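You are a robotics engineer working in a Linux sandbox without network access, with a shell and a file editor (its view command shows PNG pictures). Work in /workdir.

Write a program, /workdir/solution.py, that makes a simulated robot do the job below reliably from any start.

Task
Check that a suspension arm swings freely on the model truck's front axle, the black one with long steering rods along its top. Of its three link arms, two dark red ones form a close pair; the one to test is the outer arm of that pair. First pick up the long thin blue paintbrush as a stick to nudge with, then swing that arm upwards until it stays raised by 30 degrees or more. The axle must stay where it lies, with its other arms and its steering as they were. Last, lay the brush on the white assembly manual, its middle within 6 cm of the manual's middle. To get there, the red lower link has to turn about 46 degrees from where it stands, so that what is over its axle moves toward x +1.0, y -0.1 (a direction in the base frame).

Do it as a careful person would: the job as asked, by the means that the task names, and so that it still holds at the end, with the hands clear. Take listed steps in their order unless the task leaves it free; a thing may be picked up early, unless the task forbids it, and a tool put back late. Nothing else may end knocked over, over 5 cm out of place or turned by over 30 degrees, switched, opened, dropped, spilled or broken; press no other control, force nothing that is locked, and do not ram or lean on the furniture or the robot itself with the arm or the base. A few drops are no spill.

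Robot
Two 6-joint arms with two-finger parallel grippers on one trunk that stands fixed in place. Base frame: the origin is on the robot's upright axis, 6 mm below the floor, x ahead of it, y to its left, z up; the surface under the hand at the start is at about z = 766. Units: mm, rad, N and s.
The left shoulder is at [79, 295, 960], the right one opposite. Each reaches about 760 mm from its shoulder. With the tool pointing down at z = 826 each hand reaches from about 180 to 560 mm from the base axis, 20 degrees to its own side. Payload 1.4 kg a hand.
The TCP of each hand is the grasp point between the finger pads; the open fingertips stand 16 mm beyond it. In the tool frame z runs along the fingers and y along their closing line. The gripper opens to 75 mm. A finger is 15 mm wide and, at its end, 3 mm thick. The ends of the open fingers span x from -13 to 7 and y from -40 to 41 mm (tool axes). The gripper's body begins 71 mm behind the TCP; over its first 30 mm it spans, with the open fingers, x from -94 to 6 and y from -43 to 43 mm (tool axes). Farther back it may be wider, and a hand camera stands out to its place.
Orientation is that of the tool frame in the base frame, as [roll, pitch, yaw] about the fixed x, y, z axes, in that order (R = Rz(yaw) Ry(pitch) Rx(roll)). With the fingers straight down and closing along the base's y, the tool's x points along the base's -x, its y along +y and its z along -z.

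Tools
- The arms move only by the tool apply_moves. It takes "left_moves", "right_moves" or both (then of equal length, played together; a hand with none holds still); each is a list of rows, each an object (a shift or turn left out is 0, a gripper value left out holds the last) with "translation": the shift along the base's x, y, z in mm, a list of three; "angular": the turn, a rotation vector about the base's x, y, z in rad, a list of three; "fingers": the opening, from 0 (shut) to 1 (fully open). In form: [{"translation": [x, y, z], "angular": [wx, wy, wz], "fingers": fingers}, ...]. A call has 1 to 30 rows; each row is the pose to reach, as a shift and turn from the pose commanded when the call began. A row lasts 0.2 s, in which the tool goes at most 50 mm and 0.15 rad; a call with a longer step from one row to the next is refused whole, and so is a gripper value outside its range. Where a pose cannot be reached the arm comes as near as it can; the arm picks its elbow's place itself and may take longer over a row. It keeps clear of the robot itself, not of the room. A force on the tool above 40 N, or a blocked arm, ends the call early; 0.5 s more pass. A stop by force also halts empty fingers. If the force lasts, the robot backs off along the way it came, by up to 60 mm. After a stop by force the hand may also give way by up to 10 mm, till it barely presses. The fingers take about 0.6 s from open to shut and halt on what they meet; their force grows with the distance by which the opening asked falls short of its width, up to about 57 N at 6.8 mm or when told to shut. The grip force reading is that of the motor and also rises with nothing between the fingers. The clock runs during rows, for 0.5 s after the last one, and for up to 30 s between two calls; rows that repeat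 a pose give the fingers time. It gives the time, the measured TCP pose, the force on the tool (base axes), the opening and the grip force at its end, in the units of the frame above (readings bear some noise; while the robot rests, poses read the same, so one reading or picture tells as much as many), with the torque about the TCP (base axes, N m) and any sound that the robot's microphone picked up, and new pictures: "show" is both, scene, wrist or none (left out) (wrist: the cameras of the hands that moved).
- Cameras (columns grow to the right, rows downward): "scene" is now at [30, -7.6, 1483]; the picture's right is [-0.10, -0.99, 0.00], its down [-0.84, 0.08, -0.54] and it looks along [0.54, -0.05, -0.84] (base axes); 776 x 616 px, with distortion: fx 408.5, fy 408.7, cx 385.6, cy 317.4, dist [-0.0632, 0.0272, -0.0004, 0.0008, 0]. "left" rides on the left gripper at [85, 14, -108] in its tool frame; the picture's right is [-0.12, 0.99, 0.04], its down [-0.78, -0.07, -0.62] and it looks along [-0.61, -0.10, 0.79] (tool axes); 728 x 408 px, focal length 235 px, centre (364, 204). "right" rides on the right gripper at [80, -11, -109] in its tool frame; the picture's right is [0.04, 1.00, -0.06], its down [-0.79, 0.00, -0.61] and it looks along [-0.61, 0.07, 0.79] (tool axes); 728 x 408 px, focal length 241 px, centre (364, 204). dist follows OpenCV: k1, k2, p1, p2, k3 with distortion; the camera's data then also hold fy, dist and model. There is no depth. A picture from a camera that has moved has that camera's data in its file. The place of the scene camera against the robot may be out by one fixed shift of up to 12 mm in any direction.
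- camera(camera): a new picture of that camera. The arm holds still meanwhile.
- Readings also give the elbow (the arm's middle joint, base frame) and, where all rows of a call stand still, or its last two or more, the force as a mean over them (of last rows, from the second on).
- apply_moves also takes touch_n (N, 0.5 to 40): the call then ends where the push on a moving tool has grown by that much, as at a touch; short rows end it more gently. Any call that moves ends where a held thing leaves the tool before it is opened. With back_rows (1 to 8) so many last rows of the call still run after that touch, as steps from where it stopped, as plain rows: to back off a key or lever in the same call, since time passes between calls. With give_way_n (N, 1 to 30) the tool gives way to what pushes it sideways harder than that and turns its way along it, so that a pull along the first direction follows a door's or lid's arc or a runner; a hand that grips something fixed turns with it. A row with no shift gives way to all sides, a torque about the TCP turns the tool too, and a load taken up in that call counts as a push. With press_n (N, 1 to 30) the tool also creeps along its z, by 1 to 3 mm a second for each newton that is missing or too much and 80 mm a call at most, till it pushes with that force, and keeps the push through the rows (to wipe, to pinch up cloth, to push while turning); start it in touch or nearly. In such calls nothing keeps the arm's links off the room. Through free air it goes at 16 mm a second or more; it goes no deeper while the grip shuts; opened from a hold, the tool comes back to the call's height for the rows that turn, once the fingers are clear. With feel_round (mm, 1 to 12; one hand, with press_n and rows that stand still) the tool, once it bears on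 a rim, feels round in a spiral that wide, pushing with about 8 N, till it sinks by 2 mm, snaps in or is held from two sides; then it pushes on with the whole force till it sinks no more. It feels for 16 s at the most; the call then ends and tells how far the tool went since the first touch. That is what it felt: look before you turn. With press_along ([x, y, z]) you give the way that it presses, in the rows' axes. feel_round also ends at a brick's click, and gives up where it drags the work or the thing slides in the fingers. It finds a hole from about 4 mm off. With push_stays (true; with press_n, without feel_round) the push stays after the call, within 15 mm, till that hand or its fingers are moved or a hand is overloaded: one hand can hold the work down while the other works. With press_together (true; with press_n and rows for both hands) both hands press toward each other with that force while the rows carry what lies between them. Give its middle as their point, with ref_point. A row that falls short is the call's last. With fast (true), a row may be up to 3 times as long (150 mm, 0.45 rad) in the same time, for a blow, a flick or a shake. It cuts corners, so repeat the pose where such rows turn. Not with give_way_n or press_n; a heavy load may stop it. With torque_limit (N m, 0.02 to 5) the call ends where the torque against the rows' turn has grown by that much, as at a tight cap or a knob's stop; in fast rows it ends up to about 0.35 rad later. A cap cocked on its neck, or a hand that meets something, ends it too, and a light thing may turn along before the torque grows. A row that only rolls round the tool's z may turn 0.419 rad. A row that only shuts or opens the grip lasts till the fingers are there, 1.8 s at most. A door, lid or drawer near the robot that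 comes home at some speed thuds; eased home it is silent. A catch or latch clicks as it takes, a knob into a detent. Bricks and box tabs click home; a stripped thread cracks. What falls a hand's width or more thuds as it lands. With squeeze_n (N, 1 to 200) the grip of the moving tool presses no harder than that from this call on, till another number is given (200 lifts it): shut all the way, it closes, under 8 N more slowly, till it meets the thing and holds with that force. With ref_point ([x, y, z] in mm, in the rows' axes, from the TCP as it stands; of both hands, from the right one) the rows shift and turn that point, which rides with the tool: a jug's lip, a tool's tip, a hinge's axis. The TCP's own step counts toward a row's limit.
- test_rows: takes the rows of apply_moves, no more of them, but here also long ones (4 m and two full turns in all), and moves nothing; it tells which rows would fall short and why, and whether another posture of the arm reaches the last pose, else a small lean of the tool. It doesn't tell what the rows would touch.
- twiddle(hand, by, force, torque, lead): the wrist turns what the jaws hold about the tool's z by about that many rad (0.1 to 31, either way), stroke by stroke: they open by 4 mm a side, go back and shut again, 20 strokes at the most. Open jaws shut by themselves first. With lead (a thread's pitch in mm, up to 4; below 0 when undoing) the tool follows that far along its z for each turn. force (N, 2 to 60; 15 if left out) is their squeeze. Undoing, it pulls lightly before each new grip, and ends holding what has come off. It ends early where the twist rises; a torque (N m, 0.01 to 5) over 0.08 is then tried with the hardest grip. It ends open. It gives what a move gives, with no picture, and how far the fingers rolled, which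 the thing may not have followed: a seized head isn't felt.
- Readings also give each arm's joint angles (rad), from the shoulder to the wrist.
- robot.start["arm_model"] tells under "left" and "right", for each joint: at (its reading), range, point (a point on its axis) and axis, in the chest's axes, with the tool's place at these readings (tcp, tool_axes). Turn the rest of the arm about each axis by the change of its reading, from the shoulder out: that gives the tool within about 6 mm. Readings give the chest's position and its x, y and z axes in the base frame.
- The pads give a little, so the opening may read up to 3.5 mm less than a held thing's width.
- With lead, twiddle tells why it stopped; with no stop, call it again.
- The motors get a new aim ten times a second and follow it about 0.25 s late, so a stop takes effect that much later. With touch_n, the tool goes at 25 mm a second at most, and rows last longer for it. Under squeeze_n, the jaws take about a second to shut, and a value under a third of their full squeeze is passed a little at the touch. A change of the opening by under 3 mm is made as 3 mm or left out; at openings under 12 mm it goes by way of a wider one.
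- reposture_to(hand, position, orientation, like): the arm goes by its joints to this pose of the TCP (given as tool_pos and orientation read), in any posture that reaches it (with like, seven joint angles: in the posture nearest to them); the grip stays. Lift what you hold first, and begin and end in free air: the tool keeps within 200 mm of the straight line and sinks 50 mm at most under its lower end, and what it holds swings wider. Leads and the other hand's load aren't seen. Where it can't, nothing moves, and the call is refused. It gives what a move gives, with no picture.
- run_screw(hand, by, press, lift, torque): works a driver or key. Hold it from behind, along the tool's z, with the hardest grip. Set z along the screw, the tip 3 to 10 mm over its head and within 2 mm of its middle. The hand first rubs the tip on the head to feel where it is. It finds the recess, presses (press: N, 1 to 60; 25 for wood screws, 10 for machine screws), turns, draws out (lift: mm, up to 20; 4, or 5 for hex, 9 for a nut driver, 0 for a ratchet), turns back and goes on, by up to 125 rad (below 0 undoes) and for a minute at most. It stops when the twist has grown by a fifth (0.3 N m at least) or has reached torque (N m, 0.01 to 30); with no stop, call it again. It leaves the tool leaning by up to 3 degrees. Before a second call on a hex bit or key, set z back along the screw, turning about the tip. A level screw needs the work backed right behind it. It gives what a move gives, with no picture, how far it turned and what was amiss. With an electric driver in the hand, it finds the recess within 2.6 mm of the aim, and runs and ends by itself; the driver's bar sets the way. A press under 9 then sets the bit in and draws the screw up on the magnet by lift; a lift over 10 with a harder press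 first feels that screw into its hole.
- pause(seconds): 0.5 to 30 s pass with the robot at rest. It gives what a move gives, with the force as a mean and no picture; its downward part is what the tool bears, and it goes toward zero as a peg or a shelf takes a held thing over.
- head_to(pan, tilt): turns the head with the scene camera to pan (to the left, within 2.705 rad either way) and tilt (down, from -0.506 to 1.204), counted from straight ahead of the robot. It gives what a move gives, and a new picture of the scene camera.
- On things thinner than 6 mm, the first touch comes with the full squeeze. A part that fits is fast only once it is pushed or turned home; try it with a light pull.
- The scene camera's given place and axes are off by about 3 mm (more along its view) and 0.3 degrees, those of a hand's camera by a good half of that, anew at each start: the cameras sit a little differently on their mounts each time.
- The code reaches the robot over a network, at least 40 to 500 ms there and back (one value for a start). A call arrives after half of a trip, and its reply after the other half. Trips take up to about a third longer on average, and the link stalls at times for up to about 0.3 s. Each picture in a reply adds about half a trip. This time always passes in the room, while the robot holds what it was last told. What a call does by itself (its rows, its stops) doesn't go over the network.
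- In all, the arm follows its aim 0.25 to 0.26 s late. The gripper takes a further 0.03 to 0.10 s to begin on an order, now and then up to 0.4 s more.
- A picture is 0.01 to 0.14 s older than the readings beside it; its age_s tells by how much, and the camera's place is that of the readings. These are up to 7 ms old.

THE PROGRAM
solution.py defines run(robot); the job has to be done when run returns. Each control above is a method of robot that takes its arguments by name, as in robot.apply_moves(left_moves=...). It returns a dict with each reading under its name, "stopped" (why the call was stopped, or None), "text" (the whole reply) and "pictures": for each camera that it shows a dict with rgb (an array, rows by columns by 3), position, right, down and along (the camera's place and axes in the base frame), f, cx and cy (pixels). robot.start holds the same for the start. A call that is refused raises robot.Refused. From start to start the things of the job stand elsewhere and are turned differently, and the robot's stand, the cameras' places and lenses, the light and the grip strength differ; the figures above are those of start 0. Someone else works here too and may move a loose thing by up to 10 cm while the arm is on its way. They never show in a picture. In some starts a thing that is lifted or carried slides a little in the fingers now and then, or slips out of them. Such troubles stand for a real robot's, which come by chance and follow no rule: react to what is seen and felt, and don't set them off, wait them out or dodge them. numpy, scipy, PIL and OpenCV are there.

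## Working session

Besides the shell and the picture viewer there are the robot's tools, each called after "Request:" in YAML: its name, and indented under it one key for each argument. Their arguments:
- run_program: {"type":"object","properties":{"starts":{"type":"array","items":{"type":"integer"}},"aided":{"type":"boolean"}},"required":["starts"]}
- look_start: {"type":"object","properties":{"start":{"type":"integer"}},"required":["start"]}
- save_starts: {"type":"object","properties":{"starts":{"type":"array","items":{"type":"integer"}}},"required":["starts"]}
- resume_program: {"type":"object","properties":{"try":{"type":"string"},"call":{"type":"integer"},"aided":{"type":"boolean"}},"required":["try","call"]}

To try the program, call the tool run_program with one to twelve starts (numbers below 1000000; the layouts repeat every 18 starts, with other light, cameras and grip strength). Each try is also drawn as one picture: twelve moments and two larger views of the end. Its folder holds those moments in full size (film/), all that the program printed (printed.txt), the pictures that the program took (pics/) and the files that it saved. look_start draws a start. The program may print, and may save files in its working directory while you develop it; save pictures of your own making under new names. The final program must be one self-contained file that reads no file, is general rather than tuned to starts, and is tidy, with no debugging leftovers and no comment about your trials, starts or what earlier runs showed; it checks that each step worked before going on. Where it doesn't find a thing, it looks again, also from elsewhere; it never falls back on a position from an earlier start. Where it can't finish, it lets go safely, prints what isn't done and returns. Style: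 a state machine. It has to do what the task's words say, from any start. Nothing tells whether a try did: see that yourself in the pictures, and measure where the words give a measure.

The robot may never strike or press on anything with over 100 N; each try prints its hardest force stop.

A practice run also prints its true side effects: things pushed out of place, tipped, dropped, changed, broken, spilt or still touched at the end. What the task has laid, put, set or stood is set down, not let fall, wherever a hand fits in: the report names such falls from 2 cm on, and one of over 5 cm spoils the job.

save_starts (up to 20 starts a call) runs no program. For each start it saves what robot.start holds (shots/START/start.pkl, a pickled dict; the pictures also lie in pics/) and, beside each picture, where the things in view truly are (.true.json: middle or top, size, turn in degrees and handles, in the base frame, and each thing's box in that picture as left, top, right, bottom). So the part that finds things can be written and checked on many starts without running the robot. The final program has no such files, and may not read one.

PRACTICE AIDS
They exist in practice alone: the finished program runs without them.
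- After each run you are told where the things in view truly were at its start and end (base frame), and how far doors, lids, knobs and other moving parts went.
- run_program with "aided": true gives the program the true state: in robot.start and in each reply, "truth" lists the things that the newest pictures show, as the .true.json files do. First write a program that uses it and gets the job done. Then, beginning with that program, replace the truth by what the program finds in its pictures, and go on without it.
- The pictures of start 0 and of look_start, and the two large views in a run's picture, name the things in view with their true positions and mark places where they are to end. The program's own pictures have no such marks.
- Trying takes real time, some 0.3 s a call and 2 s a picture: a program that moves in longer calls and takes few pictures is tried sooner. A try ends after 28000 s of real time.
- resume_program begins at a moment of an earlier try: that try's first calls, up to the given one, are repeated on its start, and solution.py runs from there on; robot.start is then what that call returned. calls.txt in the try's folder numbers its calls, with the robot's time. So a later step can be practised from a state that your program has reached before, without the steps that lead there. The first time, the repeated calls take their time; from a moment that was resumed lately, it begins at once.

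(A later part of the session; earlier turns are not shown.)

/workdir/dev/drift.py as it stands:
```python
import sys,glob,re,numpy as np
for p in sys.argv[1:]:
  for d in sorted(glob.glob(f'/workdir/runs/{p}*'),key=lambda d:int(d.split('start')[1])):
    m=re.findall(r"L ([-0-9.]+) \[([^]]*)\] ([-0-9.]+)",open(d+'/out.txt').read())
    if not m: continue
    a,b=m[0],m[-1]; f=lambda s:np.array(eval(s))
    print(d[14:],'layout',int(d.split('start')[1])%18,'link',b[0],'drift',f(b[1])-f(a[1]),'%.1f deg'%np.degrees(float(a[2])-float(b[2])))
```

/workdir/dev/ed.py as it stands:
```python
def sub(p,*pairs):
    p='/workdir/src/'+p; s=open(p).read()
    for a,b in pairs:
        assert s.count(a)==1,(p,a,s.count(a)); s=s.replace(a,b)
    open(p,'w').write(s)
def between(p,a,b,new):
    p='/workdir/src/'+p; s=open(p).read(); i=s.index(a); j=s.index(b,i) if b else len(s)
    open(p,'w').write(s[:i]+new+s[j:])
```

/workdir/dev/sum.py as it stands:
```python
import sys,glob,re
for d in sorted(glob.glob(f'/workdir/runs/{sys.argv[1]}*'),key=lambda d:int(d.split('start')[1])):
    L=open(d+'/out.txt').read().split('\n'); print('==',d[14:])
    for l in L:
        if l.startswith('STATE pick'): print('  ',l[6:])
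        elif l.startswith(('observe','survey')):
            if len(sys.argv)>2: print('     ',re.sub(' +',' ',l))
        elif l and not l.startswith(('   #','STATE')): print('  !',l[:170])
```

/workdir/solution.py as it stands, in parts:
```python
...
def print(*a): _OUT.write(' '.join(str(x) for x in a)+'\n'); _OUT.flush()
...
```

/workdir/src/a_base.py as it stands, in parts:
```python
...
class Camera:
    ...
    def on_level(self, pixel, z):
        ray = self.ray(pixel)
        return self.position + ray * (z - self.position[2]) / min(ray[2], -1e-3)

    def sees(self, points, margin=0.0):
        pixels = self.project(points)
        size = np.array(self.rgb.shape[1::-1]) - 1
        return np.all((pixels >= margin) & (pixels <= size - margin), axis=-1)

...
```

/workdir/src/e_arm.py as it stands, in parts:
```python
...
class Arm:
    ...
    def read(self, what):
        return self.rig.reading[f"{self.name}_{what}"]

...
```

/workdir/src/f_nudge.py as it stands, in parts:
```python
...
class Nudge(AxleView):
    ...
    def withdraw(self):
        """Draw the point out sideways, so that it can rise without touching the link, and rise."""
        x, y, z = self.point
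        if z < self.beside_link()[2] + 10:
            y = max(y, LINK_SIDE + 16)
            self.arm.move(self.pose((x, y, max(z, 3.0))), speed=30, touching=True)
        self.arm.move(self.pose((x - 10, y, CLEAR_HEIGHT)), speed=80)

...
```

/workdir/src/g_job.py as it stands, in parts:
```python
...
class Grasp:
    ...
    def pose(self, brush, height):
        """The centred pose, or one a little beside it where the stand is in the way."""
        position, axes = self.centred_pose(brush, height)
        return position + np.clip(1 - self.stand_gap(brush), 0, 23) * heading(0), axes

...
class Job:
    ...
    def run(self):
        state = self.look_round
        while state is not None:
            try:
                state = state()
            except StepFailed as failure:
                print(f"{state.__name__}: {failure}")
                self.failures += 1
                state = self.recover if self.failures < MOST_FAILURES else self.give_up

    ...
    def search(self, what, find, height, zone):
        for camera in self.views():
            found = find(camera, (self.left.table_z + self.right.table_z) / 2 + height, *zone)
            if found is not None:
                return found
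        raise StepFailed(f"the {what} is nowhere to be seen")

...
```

Request:
run_program:
  starts: [74,80,81,79,89]
  aided: true

```text
start 74: the program ran to its end; ended at 177 s after 93 calls; force stops 0; side effects: none; picture: runs/022_start74/film.png
truly, at the start (base frame, mm): grease brush middle [254.0, 111.0, 762.0], turned -111.0 degrees; red lower link middle [424.0, 327.0, 765.0], turned to -0.8 degrees (shut 0.0, open 53.0); assembly manual middle [464.0, -162.0, 760.0], turned 1.0 degrees; link bracket middle [453.0, 56.0, 762.0], turned -60.0 degrees; red upper link middle [430.0, 302.0, 775.0], turned to -0.6 degrees (shut 0.0, open 55.0); tool case middle [416.0, 458.0, 766.0], turned -76.0 degrees; tool case lid middle [416.0, 456.0, 762.0], turned to 0.2 degrees (shut 0.0, open 100.0); bit handle middle [413.0, 491.0, 773.0], turned 104.0 degrees; hex bit middle [446.0, 438.0, 769.0], turned 104.0 degrees; hex bit middle [449.0, 428.0, 769.0], turned 104.0 degrees; hex bit middle [453.0, 417.0, 769.0], turned 104.0 degrees; hex bit middle [445.0, 449.0, 769.0], turned 104.0 degrees; hex bit middle [441.0, 460.0, 769.0], turned 104.0 degrees; hex bit middle [440.0, 470.0, 769.0], turned 104.0 degrees; front lower link middle [436.0, 266.0, 772.0], turned to -0.6 degrees (shut 0.0, open 45.0); upper case spine middle [401.0, 520.0, 764.0], turned to 0.2 degrees (shut 0.0, open 100.0)
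truly, at the end (base frame, mm): grease brush middle [482.0, -150.0, 767.0], turned -90.0 degrees; red lower link middle [444.0, 329.0, 805.0], turned to 50.5 degrees (shut 0.0, open 53.0); assembly manual middle [464.0, -161.0, 760.0], turned 1.0 degrees; bit handle middle [413.0, 491.0, 773.0], turned 104.0 degrees; upper case spine middle [401.0, 520.0, 764.0], turned to 0.2 degrees (shut 0.0, open 100.0); tool case middle [416.0, 458.0, 766.0], turned -76.0 degrees; tool case lid middle [416.0, 456.0, 762.0], turned to 0.2 degrees (shut 0.0, open 100.0); hex bit middle [440.0, 470.0, 769.0], turned 104.0 degrees; hex bit middle [441.0, 460.0, 769.0], turned 104.0 degrees; hex bit middle [445.0, 449.0, 769.0], turned 104.0 degrees; hex bit middle [446.0, 438.0, 769.0], turned 104.0 degrees; hex bit middle [449.0, 428.0, 769.0], turned 104.0 degrees; hex bit middle [453.0, 417.0, 769.0], turned 104.0 degrees; right front stub shaft middle [485.0, 394.0, 774.0], turned to 0.0 degrees (shut 0.0, open 360.0); right steering knuckle middle [487.0, 378.0, 778.0], turned to 0.1 degrees (shut 0.0, open 32.0); red upper link middle [430.0, 302.0, 774.0], turned to -0.9 degrees (shut 0.0, open 55.0)
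truly, parts that move: red lower link turns from 0 (shut) to 53 (open) degrees: -0.8 at the start, -0.8 to 50.5 on the way, 50.5 at the end; red upper link turns from 0 (shut) to 55 (open) degrees: -0.6 at the start, -0.9 to -0.6 on the way, -0.9 at the end; tool case lid turns from 0 (shut) to 100 (open) degrees: 0.2 at the start, 0.2 to 0.2 on the way, 0.2 at the end; front lower link turns from 0 (shut) to 45 (open) degrees: -0.6 at the start, -0.9 to -0.6 on the way, -0.9 at the end; upper case spine turns from 0 (shut) to 100 (open) degrees: 0.2 at the start, 0.2 to 0.2 on the way, 0.2 at the end; loop strap length turns from 0 (shut) to 75 (open) degrees: -0 at the start, -0 to -0 on the way, -0 at the end; loop strap length turns from 0 (shut) to 75 (open) degrees: -0 at the start, -0 to -0 on the way, -0 at the end; radio switch turns from -24 (shut) to 24 (open) degrees: -24 at the start, -24 to -24 on the way, -24 at the end

start 80: the program ran to its end; ended at 82 s after 53 calls; force stops 0; side effects: none; picture: runs/022_start80/film.png
truly, at the start (base frame, mm): grease brush middle [284.0, 146.0, 759.0], turned -91.0 degrees; red lower link middle [480.0, 299.0, 762.0], turned to -0.8 degrees (shut 0.0, open 53.0); assembly manual middle [488.0, -201.0, 757.0], turned -107.0 degrees; hex bit middle [470.0, 419.0, 767.0], turned 59.0 degrees; hex bit middle [475.0, 429.0, 767.0], turned 59.0 degrees; hex bit middle [480.0, 440.0, 767.0], turned 59.0 degrees; hex bit middle [488.0, 448.0, 767.0], turned 59.0 degrees; tool case middle [473.0, 477.0, 763.0], turned -121.0 degrees; tool case lid middle [471.0, 475.0, 759.0], turned to 0.2 degrees (shut 0.0, open 100.0); hex bit middle [493.0, 459.0, 767.0], turned 59.0 degrees;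 hex bit middle [500.0, 468.0, 767.0], turned 59.0 degrees; red upper link middle [483.0, 273.0, 772.0], turned to -0.6 degrees (shut 0.0, open 55.0); bit handle middle [495.0, 503.0, 770.0], turned 59.0 degrees; right front stub shaft middle [550.0, 357.0, 771.0], turned to 0.0 degrees (shut 0.0, open 360.0); right steering knuckle middle [550.0, 340.0, 775.0], turned to 0.0 degrees (shut 0.0, open 32.0); front lower link middle [483.0, 237.0, 769.0], turned to -0.6 degrees (shut 0.0, open 45.0)
truly, at the end (base frame, mm): grease brush middle [288.0, 264.0, 759.0], turned 60.0 degrees; red lower link middle [496.0, 298.0, 798.0], turned to 44.6 degrees (shut 0.0, open 53.0); assembly manual middle [488.0, -201.0, 757.0], turned -107.0 degrees; tool case middle [473.0, 477.0, 763.0], turned -121.0 degrees; tool case lid middle [471.0, 475.0, 759.0], turned to 0.2 degrees (shut 0.0, open 100.0); hex bit middle [470.0, 419.0, 767.0], turned 59.0 degrees; hex bit middle [475.0, 429.0, 767.0], turned 59.0 degrees; hex bit middle [480.0, 440.0, 767.0], turned 59.0 degrees; hex bit middle [488.0, 448.0, 767.0], turned 59.0 degrees; hex bit middle [493.0, 459.0, 767.0], turned 59.0 degrees; radio transmitter middle [469.0, -674.0, 862.0], turned -117.0 degrees; bit handle middle [495.0, 503.0, 770.0], turned 59.0 degrees; hex bit middle [500.0, 468.0, 767.0], turned 59.0 degrees; receiver box middle [507.0, -482.0, 780.0], turned -88.0 degrees; bind button middle [519.0, -509.0, 772.0], slid to -0.0 (shut 0.0, open 2.0); red upper link middle [483.0, 273.0, 771.0], turned to -0.9 degrees (shut 0.0, open 55.0)
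truly, parts that move: red lower link turns from 0 (shut) to 53 (open) degrees: -0.8 at the start, -0.8 to 44.6 on the way, 44.6 at the end; tool case lid turns from 0 (shut) to 100 (open) degrees: 0.2 at the start, 0.2 to 0.2 on the way, 0.2 at the end; red upper link turns from 0 (shut) to 55 (open) degrees: -0.6 at the start, -0.9 to -0.6 on the way, -0.9 at the end; right front stub shaft turns from 0 (shut) to 360 (open) degrees: 0 at the start, 0 to 0 on the way, 0 at the end; right steering knuckle turns from 0 (shut) to 32 (open) degrees: 0 at the start, 0 to 0.1 on the way, 0.1 at the end; front lower link turns from 0 (shut) to 45 (open) degrees: -0.6 at the start, -0.9 to -0.6 on the way, -0.9 at the end; upper case spine turns from 0 (shut) to 100 (open) degrees: 0.2 at the start, 0.2 to 0.2 on the way, 0.2 at the end; steering wheel turns from 0 (shut) to 35 (open) degrees: -0 at the start, -0 to -0 on the way, -0 at the end

start 81: the program ran to its end; ended at 181 s after 95 calls; force stops 0; side effects: none; picture: runs/022_start81/film.png
truly, at the start (base frame, mm): grease brush middle [351.0, -34.0, 773.0], turned -99.0 degrees; red lower link middle [492.0, 256.0, 776.0], turned to -0.8 degrees (shut 0.0, open 53.0); assembly manual middle [547.0, -231.0, 771.0], turned -4.0 degrees; link bracket middle [513.0, -8.0, 773.0], turned -102.0 degrees; red upper link middle [496.0, 231.0, 786.0], turned to -0.6 degrees (shut 0.0, open 55.0); front lower link middle [497.0, 194.0, 783.0], turned to -0.7 degrees (shut 0.0, open 45.0); loop strap length middle [587.0, 7.0, 825.0], turned to -0.0 degrees (shut 0.0, open 75.0); loop strap length middle [588.0, 15.0, 825.0], turned to -0.0 degrees (shut 0.0, open 75.0); drag link middle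 [563.0, 193.0, 817.0], turned to 0.4 degrees (shut 0.0, open -70.0); loop strap length middle [587.0, 21.0, 819.0], turned to -0.0 degrees (shut 0.0, open 75.0); tie rod middle [567.0, 212.0, 812.0], turned to -0.0 degrees (shut 0.0, open 33.0); loop strap length middle [585.0, 24.0, 811.0], turned to -0.0 degrees (shut 0.0, open 75.0); loop strap length middle [584.0, 25.0, 800.0], turned to -0.1 degrees (shut 0.0, open 75.0); loop strap length middle [584.0, 24.0, 788.0], turned to -0.0 degrees (shut 0.0, open 75.0); front axle middle [555.0, 213.0, 786.0], turned 90.0 degrees; manual page middle [547.0, -231.0, 774.0], its own corners [[430.0, -361.0, 775.0], [644.0, -377.0, 774.0], [665.0, -100.0, 774.0], [451.0, -84.0, 775.0]], 100% lying open
truly, at the end (base frame, mm): grease brush middle [534.0, -234.0, 779.0], turned -92.0 degrees; red lower link middle [510.0, 256.0, 814.0], turned to 47.6 degrees (shut 0.0, open 53.0); assembly manual middle [547.0, -231.0, 771.0], turned -4.0 degrees; steering wheel middle [405.0, -707.0, 915.0], turned to -0.0 degrees (shut 0.0, open 35.0); radio transmitter middle [454.0, -723.0, 876.0], turned -140.0 degrees; tool case middle [553.0, 448.0, 778.0], turned -90.0 degrees; tool case lid middle [552.0, 445.0, 773.0], turned to 0.2 degrees (shut 0.0, open 100.0); bit handle middle [558.0, 481.0, 784.0], turned 90.0 degrees; upper case spine middle [553.0, 513.0, 776.0], turned to 0.2 degrees (shut 0.0, open 100.0); hex bit middle [580.0, 454.0, 781.0], turned 90.0 degrees; hex bit middle [579.0, 442.0, 781.0], turned 90.0 degrees; hex bit middle [578.0, 419.0, 781.0], turned 90.0 degrees; hex bit middle [580.0, 431.0, 781.0], turned 90.0 degrees; hex bit middle [579.0, 408.0, 781.0], turned 90.0 degrees; red upper link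 middle [496.0, 231.0, 786.0], turned to -0.8 degrees (shut 0.0, open 55.0); servo horn middle [606.0, -428.0, 811.0], turned to 25.0 degrees (shut 0.0, open 90.0)
truly, parts that move: red lower link turns from 0 (shut) to 53 (open) degrees: -0.8 at the start, -0.8 to 47.6 on the way, 47.6 at the end; red upper link turns from 0 (shut) to 55 (open) degrees: -0.6 at the start, -0.8 to -0.6 on the way, -0.8 at the end; front lower link turns from 0 (shut) to 45 (open) degrees: -0.7 at the start, -0.8 to -0.7 on the way, -0.8 at the end; loop strap length turns from 0 (shut) to 75 (open) degrees: -0 at the start, -0 to -0 on the way, -0 at the end; loop strap length turns from 0 (shut) to 75 (open) degrees: -0 at the start, -0 to -0 on the way, -0 at the end; drag link turns from 0 (shut) to -70 (open) degrees: 0.4 at the start, 0.4 to 0.6 on the way, 0.6 at the end; loop strap length turns from 0 (shut) to 75 (open) degrees: -0 at the start, -0 to -0 on the way, -0 at the end; tie rod turns from 0 (shut) to 33 (open) degrees: -0 at the start, -0.1 to -0 on the way, -0.1 at the end

start 79: the program ran to its end; ended at 189 s after 98 calls; force stops 0; side effects: none; picture: runs/022_start79/film.png
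truly, at the start (base frame, mm): grease brush middle [183.0, 44.0, 757.0], turned 113.0 degrees; red lower link middle [493.0, 282.0, 760.0], turned to -0.8 degrees (shut 0.0, open 53.0); assembly manual middle [537.0, -230.0, 755.0], turned 86.0 degrees; red upper link middle [495.0, 257.0, 769.0], turned to -0.6 degrees (shut 0.0, open 55.0); hex bit middle [472.0, 383.0, 765.0], turned 23.0 degrees; front lower link middle [493.0, 220.0, 767.0], turned to -0.7 degrees (shut 0.0, open 45.0); hex bit middle [483.0, 388.0, 765.0], turned 23.0 degrees; hex bit middle [493.0, 394.0, 765.0], turned 23.0 degrees; hex bit middle [505.0, 397.0, 765.0], turned 23.0 degrees; drag link middle [559.0, 214.0, 801.0], turned to 0.4 degrees (shut 0.0, open -70.0); tie rod middle [564.0, 232.0, 796.0], turned to -0.0 degrees (shut 0.0, open 33.0); hex bit middle [515.0, 402.0, 765.0], turned 23.0 degrees; hex bit middle [526.0, 406.0, 765.0], turned 23.0 degrees; right steering knuckle middle [565.0, 320.0, 773.0], turned to 0.0 degrees (shut 0.0, open 32.0); tool case middle [509.0, 429.0, 762.0], turned -157.0 degrees; front axle middle [553.0, 235.0, 770.0], turned 85.0 degrees
truly, at the end (base frame, mm): grease brush middle [547.0, -232.0, 762.0], turned 174.0 degrees; red lower link middle [508.0, 279.0, 797.0], turned to 45.7 degrees (shut 0.0, open 53.0); assembly manual middle [537.0, -229.0, 755.0], turned 86.0 degrees; steering wheel middle [402.0, -675.0, 899.0], turned to -0.0 degrees (shut 0.0, open 35.0); bind button middle [462.0, -556.0, 770.0], slid to -0.0 (shut 0.0, open 2.0); receiver box middle [473.0, -529.0, 778.0], turned -134.0 degrees; hex bit middle [472.0, 383.0, 765.0], turned 23.0 degrees; hex bit middle [483.0, 388.0, 765.0], turned 23.0 degrees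; servo horn middle [520.0, -411.0, 795.0], turned to 25.0 degrees (shut 0.0, open 90.0); hex bit middle [493.0, 394.0, 765.0], turned 23.0 degrees; radio transmitter middle [444.0, -703.0, 859.0], turned -156.0 degrees; tool case middle [509.0, 429.0, 762.0], turned -157.0 degrees; spare servo middle [511.0, -410.0, 771.0], turned -47.0 degrees; tool case lid middle [506.0, 428.0, 757.0], turned to 0.2 degrees (shut 0.0, open 100.0); hex bit middle [505.0, 397.0, 765.0], turned 23.0 degrees; hex bit middle [515.0, 402.0, 765.0], turned 23.0 degrees
truly, parts that move: red lower link turns from 0 (shut) to 53 (open) degrees: -0.8 at the start, -0.8 to 45.7 on the way, 45.7 at the end; red upper link turns from 0 (shut) to 55 (open) degrees: -0.6 at the start, -1 to -0.6 on the way, -1 at the end; front lower link turns from 0 (shut) to 45 (open) degrees: -0.7 at the start, -1 to -0.7 on the way, -1 at the end; drag link turns from 0 (shut) to -70 (open) degrees: 0.4 at the start, 0.4 to 0.7 on the way, 0.7 at the end; tie rod turns from 0 (shut) to 33 (open) degrees: -0 at the start, -0.1 to -0 on the way, -0.1 at the end; right steering knuckle turns from 0 (shut) to 32 (open) degrees: 0 at the start, 0 to 0.1 on the way, 0.1 at the end; loop strap turns from 0 (shut) to 75 (open) degrees: -0 at the start, -0 to -0 on the way, -0 at the end; loop strap length turns from 0 (shut) to 75 (open) degrees: -0 at the start, -0 to -0 on the way, -0 at the end

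start 89: the program ran to its end; ended at 237 s after 131 calls; force stops 0; side effects: none; picture: runs/022_start89/film.png
truly, at the start (base frame, mm): grease brush middle [329.0, -52.0, 766.0], turned -103.0 degrees; red lower link middle [489.0, 257.0, 770.0], turned to -0.8 degrees (shut 0.0, open 53.0); assembly manual middle [519.0, -239.0, 764.0], turned 2.0 degrees; red upper link middle [493.0, 231.0, 779.0], turned to -0.6 degrees (shut 0.0, open 55.0); front lower link middle [493.0, 195.0, 776.0], turned to -0.6 degrees (shut 0.0, open 45.0); link bracket middle [528.0, -62.0, 767.0], turned -51.0 degrees; loop strap length middle [565.0, -10.0, 819.0], turned to -0.0 degrees (shut 0.0, open 75.0); loop strap length middle [563.0, -2.0, 818.0], turned to -0.0 degrees (shut 0.0, open 75.0); drag link middle [560.0, 193.0, 811.0], turned to 0.4 degrees (shut 0.0, open -70.0); loop strap length middle [561.0, 3.0, 813.0], turned to -0.0 degrees (shut 0.0, open 75.0); loop strap length middle [558.0, 6.0, 804.0], turned to -0.1 degrees (shut 0.0, open 75.0); tie rod middle [564.0, 211.0, 806.0], turned to -0.0 degrees (shut 0.0, open 33.0); loop strap length middle [557.0, 6.0, 794.0], turned to -0.1 degrees (shut 0.0, open 75.0); manual page middle [519.0, -239.0, 767.0], its own corners [[417.0, -382.0, 768.0], [632.0, -374.0, 767.0], [621.0, -96.0, 767.0], [407.0, -104.0, 768.0]], 100% lying open; loop strap length middle [557.0, 6.0, 781.0], turned to -0.0 degrees (shut 0.0, open 75.0); front axle middle [552.0, 213.0, 779.0], turned 89.0 degrees
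truly, at the end (base frame, mm): grease brush middle [522.0, -238.0, 772.0], turned -87.0 degrees; red lower link middle [505.0, 256.0, 806.0], turned to 45.0 degrees (shut 0.0, open 53.0); assembly manual middle [519.0, -239.0, 764.0], turned 2.0 degrees; hex bit middle [469.0, 432.0, 774.0], turned 31.0 degrees; steering wheel middle [419.0, -713.0, 908.0], turned to -0.0 degrees (shut 0.0, open 35.0); hex bit middle [478.0, 438.0, 774.0], turned 31.0 degrees; hex bit middle [486.0, 445.0, 774.0], turned 31.0 degrees; tool case middle [497.0, 479.0, 770.0], turned -149.0 degrees; hex bit middle [497.0, 449.0, 774.0], turned 31.0 degrees; tool case lid middle [494.0, 478.0, 766.0], turned to 0.2 degrees (shut 0.0, open 100.0); hex bit middle [506.0, 455.0, 774.0], turned 31.0 degrees; receiver switch middle [495.0, -586.0, 787.0], turned to -24.0 degrees (shut -24.0, open 24.0); receiver box middle [491.0, -557.0, 787.0], turned -37.0 degrees; hex bit middle [515.0, 460.0, 774.0], turned 31.0 degrees; bit handle middle [527.0, 491.0, 777.0], turned 31.0 degrees; radio transmitter middle [470.0, -716.0, 869.0], turned -126.0 degrees
truly, parts that move: red lower link turns from 0 (shut) to 53 (open) degrees: -0.8 at the start, -0.8 to 45 on the way, 45 at the end; red upper link turns from 0 (shut) to 55 (open) degrees: -0.6 at the start, -0.9 to -0.6 on the way, -0.9 at the end; front lower link turns from 0 (shut) to 45 (open) degrees: -0.6 at the start, -1 to -0.6 on the way, -1 at the end; loop strap length turns from 0 (shut) to 75 (open) degrees: -0 at the start, -0 to -0 on the way, -0 at the end; loop strap length turns from 0 (shut) to 75 (open) degrees: -0 at the start, -0 to -0 on the way, -0 at the end; drag link turns from 0 (shut) to -70 (open) degrees: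 0.4 at the start, 0.4 to 0.7 on the way, 0.7 at the end; loop strap length turns from 0 (shut) to 75 (open) degrees: -0 at the start, -0 to -0 on the way, -0 at the end; loop strap length turns from 0 (shut) to 75 (open) degrees: -0.1 at the start, -0.1 to -0.1 on the way, -0.1 at the end
```

```bash
cd /workdir && python dev/drift.py 022; python dev/sum.py 022 | cut -c1-130; python dev/sum.py 022_start74 v | grep observe | tail -4 | cut -c1-130
```

```text
022_start74 layout 2 link 50.5 drift [0. 0. 0.] 0.6 deg
022_start79 layout 7 link 45.7 drift [-1.  0.  0.] 1.7 deg
022_start80 layout 8 link 44.6 drift [0. 0. 0.] 0.6 deg
022_start81 layout 9 link 47.6 drift [0. 0. 0.] 0.0 deg
022_start89 layout 17 link 45.0 drift [0. 0. 0.] 0.6 deg
== 022_start74
  ! scenario A
   pick_up left d78 True lean 20 0.0 op36 stick brush [257.  110.9 768.7] -110
   pick_up right d118 False lean 0 0 op36  brush [295.1   9.1 762.6] -81
   pick_up right d118 True lean 0 0 op36  brush [ 453.4 -233.   759.7] -90
  ! Done: the arm stays raised by 50 degrees, and the brush lies 22 mm from the manual's middle.
== 022_start79
  ! scenario D
   pick_up left d45 False lean 0 -10 op18  brush [175.8  45.7 768.7] 112
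   pick_up left d74 True lean 20 0.0 op36 stick brush [282.9 142.3 764.9] -87
   pick_up right d118 False lean 0 0 op18  brush [288.8  22.1 760. ] -77
  ! Done: the arm stays raised by 46 degrees, and the brush lies 16 mm from the manual's middle.
== 022_start80
  ! scenario B
   pick_up left d75 True lean 20 0.0 op36 stick brush [285.8 132.2 768.7] -90
  ! raise_link: forced
  ! Not done: the brush does not lie on the manual.
== 022_start81
  ! scenario C
  ! view 1 [341.8 -42.2 768.7] -98.27123023143822
  ! view 2 [342.3 -43.3 768.7] -98.36858506105575
  ! view 3 [341.7 -41.6 768.7] -98.31516013720424
  ! view 4 [341.8 -40.7 768.7] -98.35013278261864
  ! view 5 None None
  ! view 6 [349.8 -24.7 768.7] -99.98253207694995
  ! view 7 None None
  ! view 8 [362.  -25.  768.7] -100.21692129514092
  ! look_round: the brush is nowhere to be seen
   pick_up left d74 True lean 14 0.0 op36 stick brush [342.  -41.8 768.7] -98
   pick_up right d118 False lean 0 0 op36  brush [282.3  13.3 770.4] -83
  ! Done: the arm stays raised by 48 degrees, and the brush lies 14 mm from the manual's middle.
== 022_start89
  ! scenario E
   pick_up left d78 True lean 14 0.0 op36 stick brush [340.3 -58.8 768.7] -102
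  ! raise_link: the link is not raised enough
   pick_up left d77 True lean 20 0.0 op36 stick brush [301.4  14.  766.6] -77
  ! raise_link: the left arm was stopped: stopped in row 11 (left hand): the held thing left the tool; the commanded pose is now t
   pick_up left d77 True lean 20 0.0 op36 stick brush [305.1  91.8 766. ] -34
   pick_up right d118 False lean 0 0 op36  brush [301.3  15.6 766.2] -77
  ! Done: the arm stays raised by 45 degrees, and the brush lies 15 mm from the manual's middle.
      observe tip [-50. -2.7 4.6] slope 23 raised -0.0 out 78.0 TRUE tip [-48.5 -1.3 5.5] slope 22 raised 4.2
      observe tip [-46.9 -2.5 19.6] slope 23 raised 17.5 out 78.0 TRUE tip [-44.9 -1.1 18.5] slope 22 raised 20.4
      observe tip [-41.2 -0.7 32.6] slope 23 raised 34.8 out 78.0 TRUE tip [-38.7 0.7 30.5] slope 23 raised 37.3
      observe tip [-35.1 -1.1 40.3] slope 23 raised 46.7 out 78.0 TRUE tip [-31. -0.3 36. ] slope 22 raised 48.4
```

```bash
cd /workdir && awk '/survey/{c++} c==1' runs/022_start74/out.txt | grep -v " pic " | sed 's/ \+/ /g; s/,//g; s/\.0\b//g' | cut -c1-200 | sed -n 5,22p
```

```text
observe tip [-54. -1. 22.1] slope 45 raised -0 out 78.5 TRUE tip [-52.4 -2. 23.5] slope 44 raised 0
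 #26 l t 52 at [416. 394.6 796.6] err [-1.3 -1.1 0.5] [ 0. 0.1 -0.1] F [0 0.7 2.3] w 5.6 13.2 B [411 438 806] yaw 96 z [757 855] L -0.8 [475 330 764] -0.1
observe tip [-54.1 11.2 1.7] slope 25 raised -0 out 78.5 TRUE tip [-52.4 11.9 1.5] slope 25 raised 0
 #28 l t 53.6 at [417.6 389.6 795.4] err [-0.2 0.3 1.5] [ 0.2 -0.1 -0. ] F [-1.7 1.3 1.6] w 5.6 13.2 B [412 434 804] yaw 96 z [757 852] L -0.8 [475 330 764] -0.1
observe tip [-53.1 7. 1.7] slope 25 raised -0 out 78.5 TRUE tip [-51.8 7.1 1. ] slope 24 raised 0
 #30 l t 55.2 at [419.3 384.3 793.2] err [ 1. -0. 0.4] [ 0. -0.4 0. ] F [-0.2 0.6 1.3] w 5.6 13.1 B [414 429 801] yaw 96 z [757 845] L -0.8 [475 330 764] -0.1
observe tip [-51.9 0.6 1.6] slope 23 raised -0 out 78.5 TRUE tip [-50.3 0.4 1.5] slope 22 raised 0
 #32 l t 56.8 at [421.9 381.9 797.2] err [3.1 1.4 4.8] [ 0. -0.3 -0.1] F [-3.9 0.6 0.7] w 5.6 13.5 B [416 427 805] yaw 96 z [761 849] L 3.4 [475 330 764] -0.11
observe tip [-50. -2.7 4.6] slope 23 raised -0 out 78 TRUE tip [-48.5 -1.3 5.5] slope 22 raised 4.2
 #35 l t 60.3 at [429.2 383.1 810.7] err [2. 0.8 0.5] [-0.1 0.1 -0.1] F [-0.4 0 -2.7] w 5.2 54.5 B [425 428 818] yaw 93 z [774 862] L 19.6 [475 330 764] -0.11
observe tip [-46.9 -2.5 19.6] slope 23 raised 17.5 out 78 TRUE tip [-44.9 -1.1 18.5] slope 22 raised 20.4
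 #37 l t 62.1 at [435.2 384.7 823.4] err [-0.2 1.1 1.1] [ 0.3 0. -0. ] F [-0.5 0.7 -2.5] w 5.2 53.2 B [431 430 831] yaw 93 z [786 876] L 36.5 [475 330 764] -0.11
observe tip [-41.2 -0.7 32.6] slope 23 raised 34.8 out 78 TRUE tip [-38.7 0.7 30.5] slope 23 raised 37.3
 #39 l t 64.7 at [440.9 384.7 828.9] err [-1.1 1.8 0.8] [ 0.1 -0.1 -0.2] F [-4.7 0.8 -0.7] w 5.2 54 B [437 430 836] yaw 94 z [792 881] L 47.6 [475 330 764] -0.11
observe tip [-35.1 -1.1 40.3] slope 23 raised 46.7 out 78 TRUE tip [-31. -0.3 36. ] slope 22 raised 48.4
 #42 l t 68.3 at [442.5 405.7 830.5] err [4.2 1.5 1.5] [ 0.2 -0.6 -0.2] F [-2.9 0.1 0] w 5.2 54.5 B [438 448 838] yaw 94 z [793 883] L 50.5 [475 330 764] -0.11
 #43 l t 70 at [430.5 402.7 885.5] err [ 2.2 -0.4 1.7] [ 0. -0.3 0.1] F [-0.7 -0.6 -2.7] w 5.2 54.1 B [426 446 893] yaw 94 z [848 937] L 50.5 [475 330 764] -0.11
 #44 l t 71.7 at [471.5 329.7 889.6] err [-0.7 -1.2 1.9] [-0. 0.2 -0. ] F [5.2 1.7 -0.4] w 5.2 53.6 B [469 376 878] yaw 94 z [869 887] L 50.5 [475 330 764] -0.11
```

```bash
cd /workdir && cat > /tmp/e.py <<'EOF'
exec(open('/workdir/dev/ed.py').read())
sub('f_nudge.py',("self.pose((x, y, max(z, 3.0)))","self.pose((x - 3, y, max(z - 2, 3.0)))"))
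sub('g_job.py',('''                state = state()
            except StepFailed as failure:
''','''                state = state()
            except (StepFailed, ValueError) as failure:        # ValueError: a fit to a picture has broken down
'''))
EOF
python /tmp/e.py; cat > dev/final.sh <<'EOF'
cd /workdir; cat src/a_base.py src/b_brush.py src/c_axle.py src/d_manual.py src/e_arm.py src/f_nudge.py src/g_job.py | python -c "
import sys,re
s=sys.stdin.read()
s=re.sub(r'\n+(# -{20,})',r'\n\n\n\1',s)
open('solution.py','w').write(s.rstrip()+'\n')"
python - <<'PY'
import ast,re,collections
s=open('/workdir/solution.py').read(); t=ast.parse(s)
W=collections.Counter(re.findall(r'[A-Za-z_]\w*',s))
names=set()
for n in ast.walk(t):
    if isinstance(n,(ast.FunctionDef,ast.ClassDef)): names.add(n.name)
    elif isinstance(n,ast.Name) and isinstance(n.ctx,ast.Store): names.add(n.id)
    elif isinstance(n,ast.Attribute) and isinstance(n.ctx,ast.Store): names.add(n.attr)
    elif isinstance(n,ast.alias): names.add(n.asname or n.name)
    elif isinstance(n,ast.arg): names.add(n.arg)
print('used once:',[n for n in names if W[n]<2])
for f in ast.walk(t):
    if isinstance(f,ast.FunctionDef):
        st={n.id for n in ast.walk(f) if isinstance(n,ast.Name) and isinstance(n.ctx,ast.Store)}|{a.arg for a in f.args.args}
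        ld={n.id for n in ast.walk(f) if isinstance(n,ast.Name) and isinstance(n.ctx,ast.Load)}
        u=st-ld-{'_','self','cls'}
        if u: print('unused in',f.name,u)
print('lines',s.count('\n'),'long',[i+1 for i,l in enumerate(s.split('\n')) if len(l)>120])
print([l for l in s.split('\n') if re.search(r'truth|open\(|pickle|trial|debug|earlier',l)])
PY
EOF
bash dev/final.sh; sed -n '/^    def recover/,$p' solution.py
```

```text
used once: ['on_level']
lines 1361 long []
[]
    def recover(self):
        """Lay down what is held, bring the hands up, and start afresh from what is seen."""
        for arm in (self.left, self.right):
            if arm.position[2] < arm.table_z + 50:
                arm.rise(arm.table_z + 55 - arm.position[2], speed=60, touching=True)
        if self.grasp is not None and self.grasp.arm.holding:
            self.places = places_between_hands()
            return self.put_down
        return self.look_round

    def give_up(self):
        """Set down what is held on the bare strip and bring the hands clear, even if a move is stopped."""
        steps = [self.park]
        if self.grasp is not None and self.grasp.arm.holding:
            arm = self.grasp.arm
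            position, axes = self.grasp.in_lane(arm.position, tool_axes(azimuth(arm.axes[:, 0]), self.grasp.lean))
            steps = [lambda: arm.move((position, axes), speed=80),
                     lambda: arm.touch_down(at_height(position, arm.table_z + 25), axes),
                     lambda: self.let_go(arm), self.park]
        for step in steps:
            try:
                step()
            except StepFailed as failure:
                print(f"give_up: {failure}")
        if self.raised < RAISED_ENOUGH:
            print("Not done: the outer red arm is not raised by 30 degrees.")
        if not self.laid:
            print("Not done: the brush does not lie on the manual.")
        return None


def run(robot):
    Job(robot).run()
```

```bash
cd /workdir && python - <<'EOF'
exec(open('/workdir/dev/ed.py').read())
between('a_base.py',"    def on_level(","    def sees(","")
EOF
bash dev/final.sh; md5sum solution.py; cp solution.py dev/final_v1.py
```

```text
used once: []
lines 1357 long []
[]
ef1972fd44cb5011c14c0f909af28f01  solution.py
```

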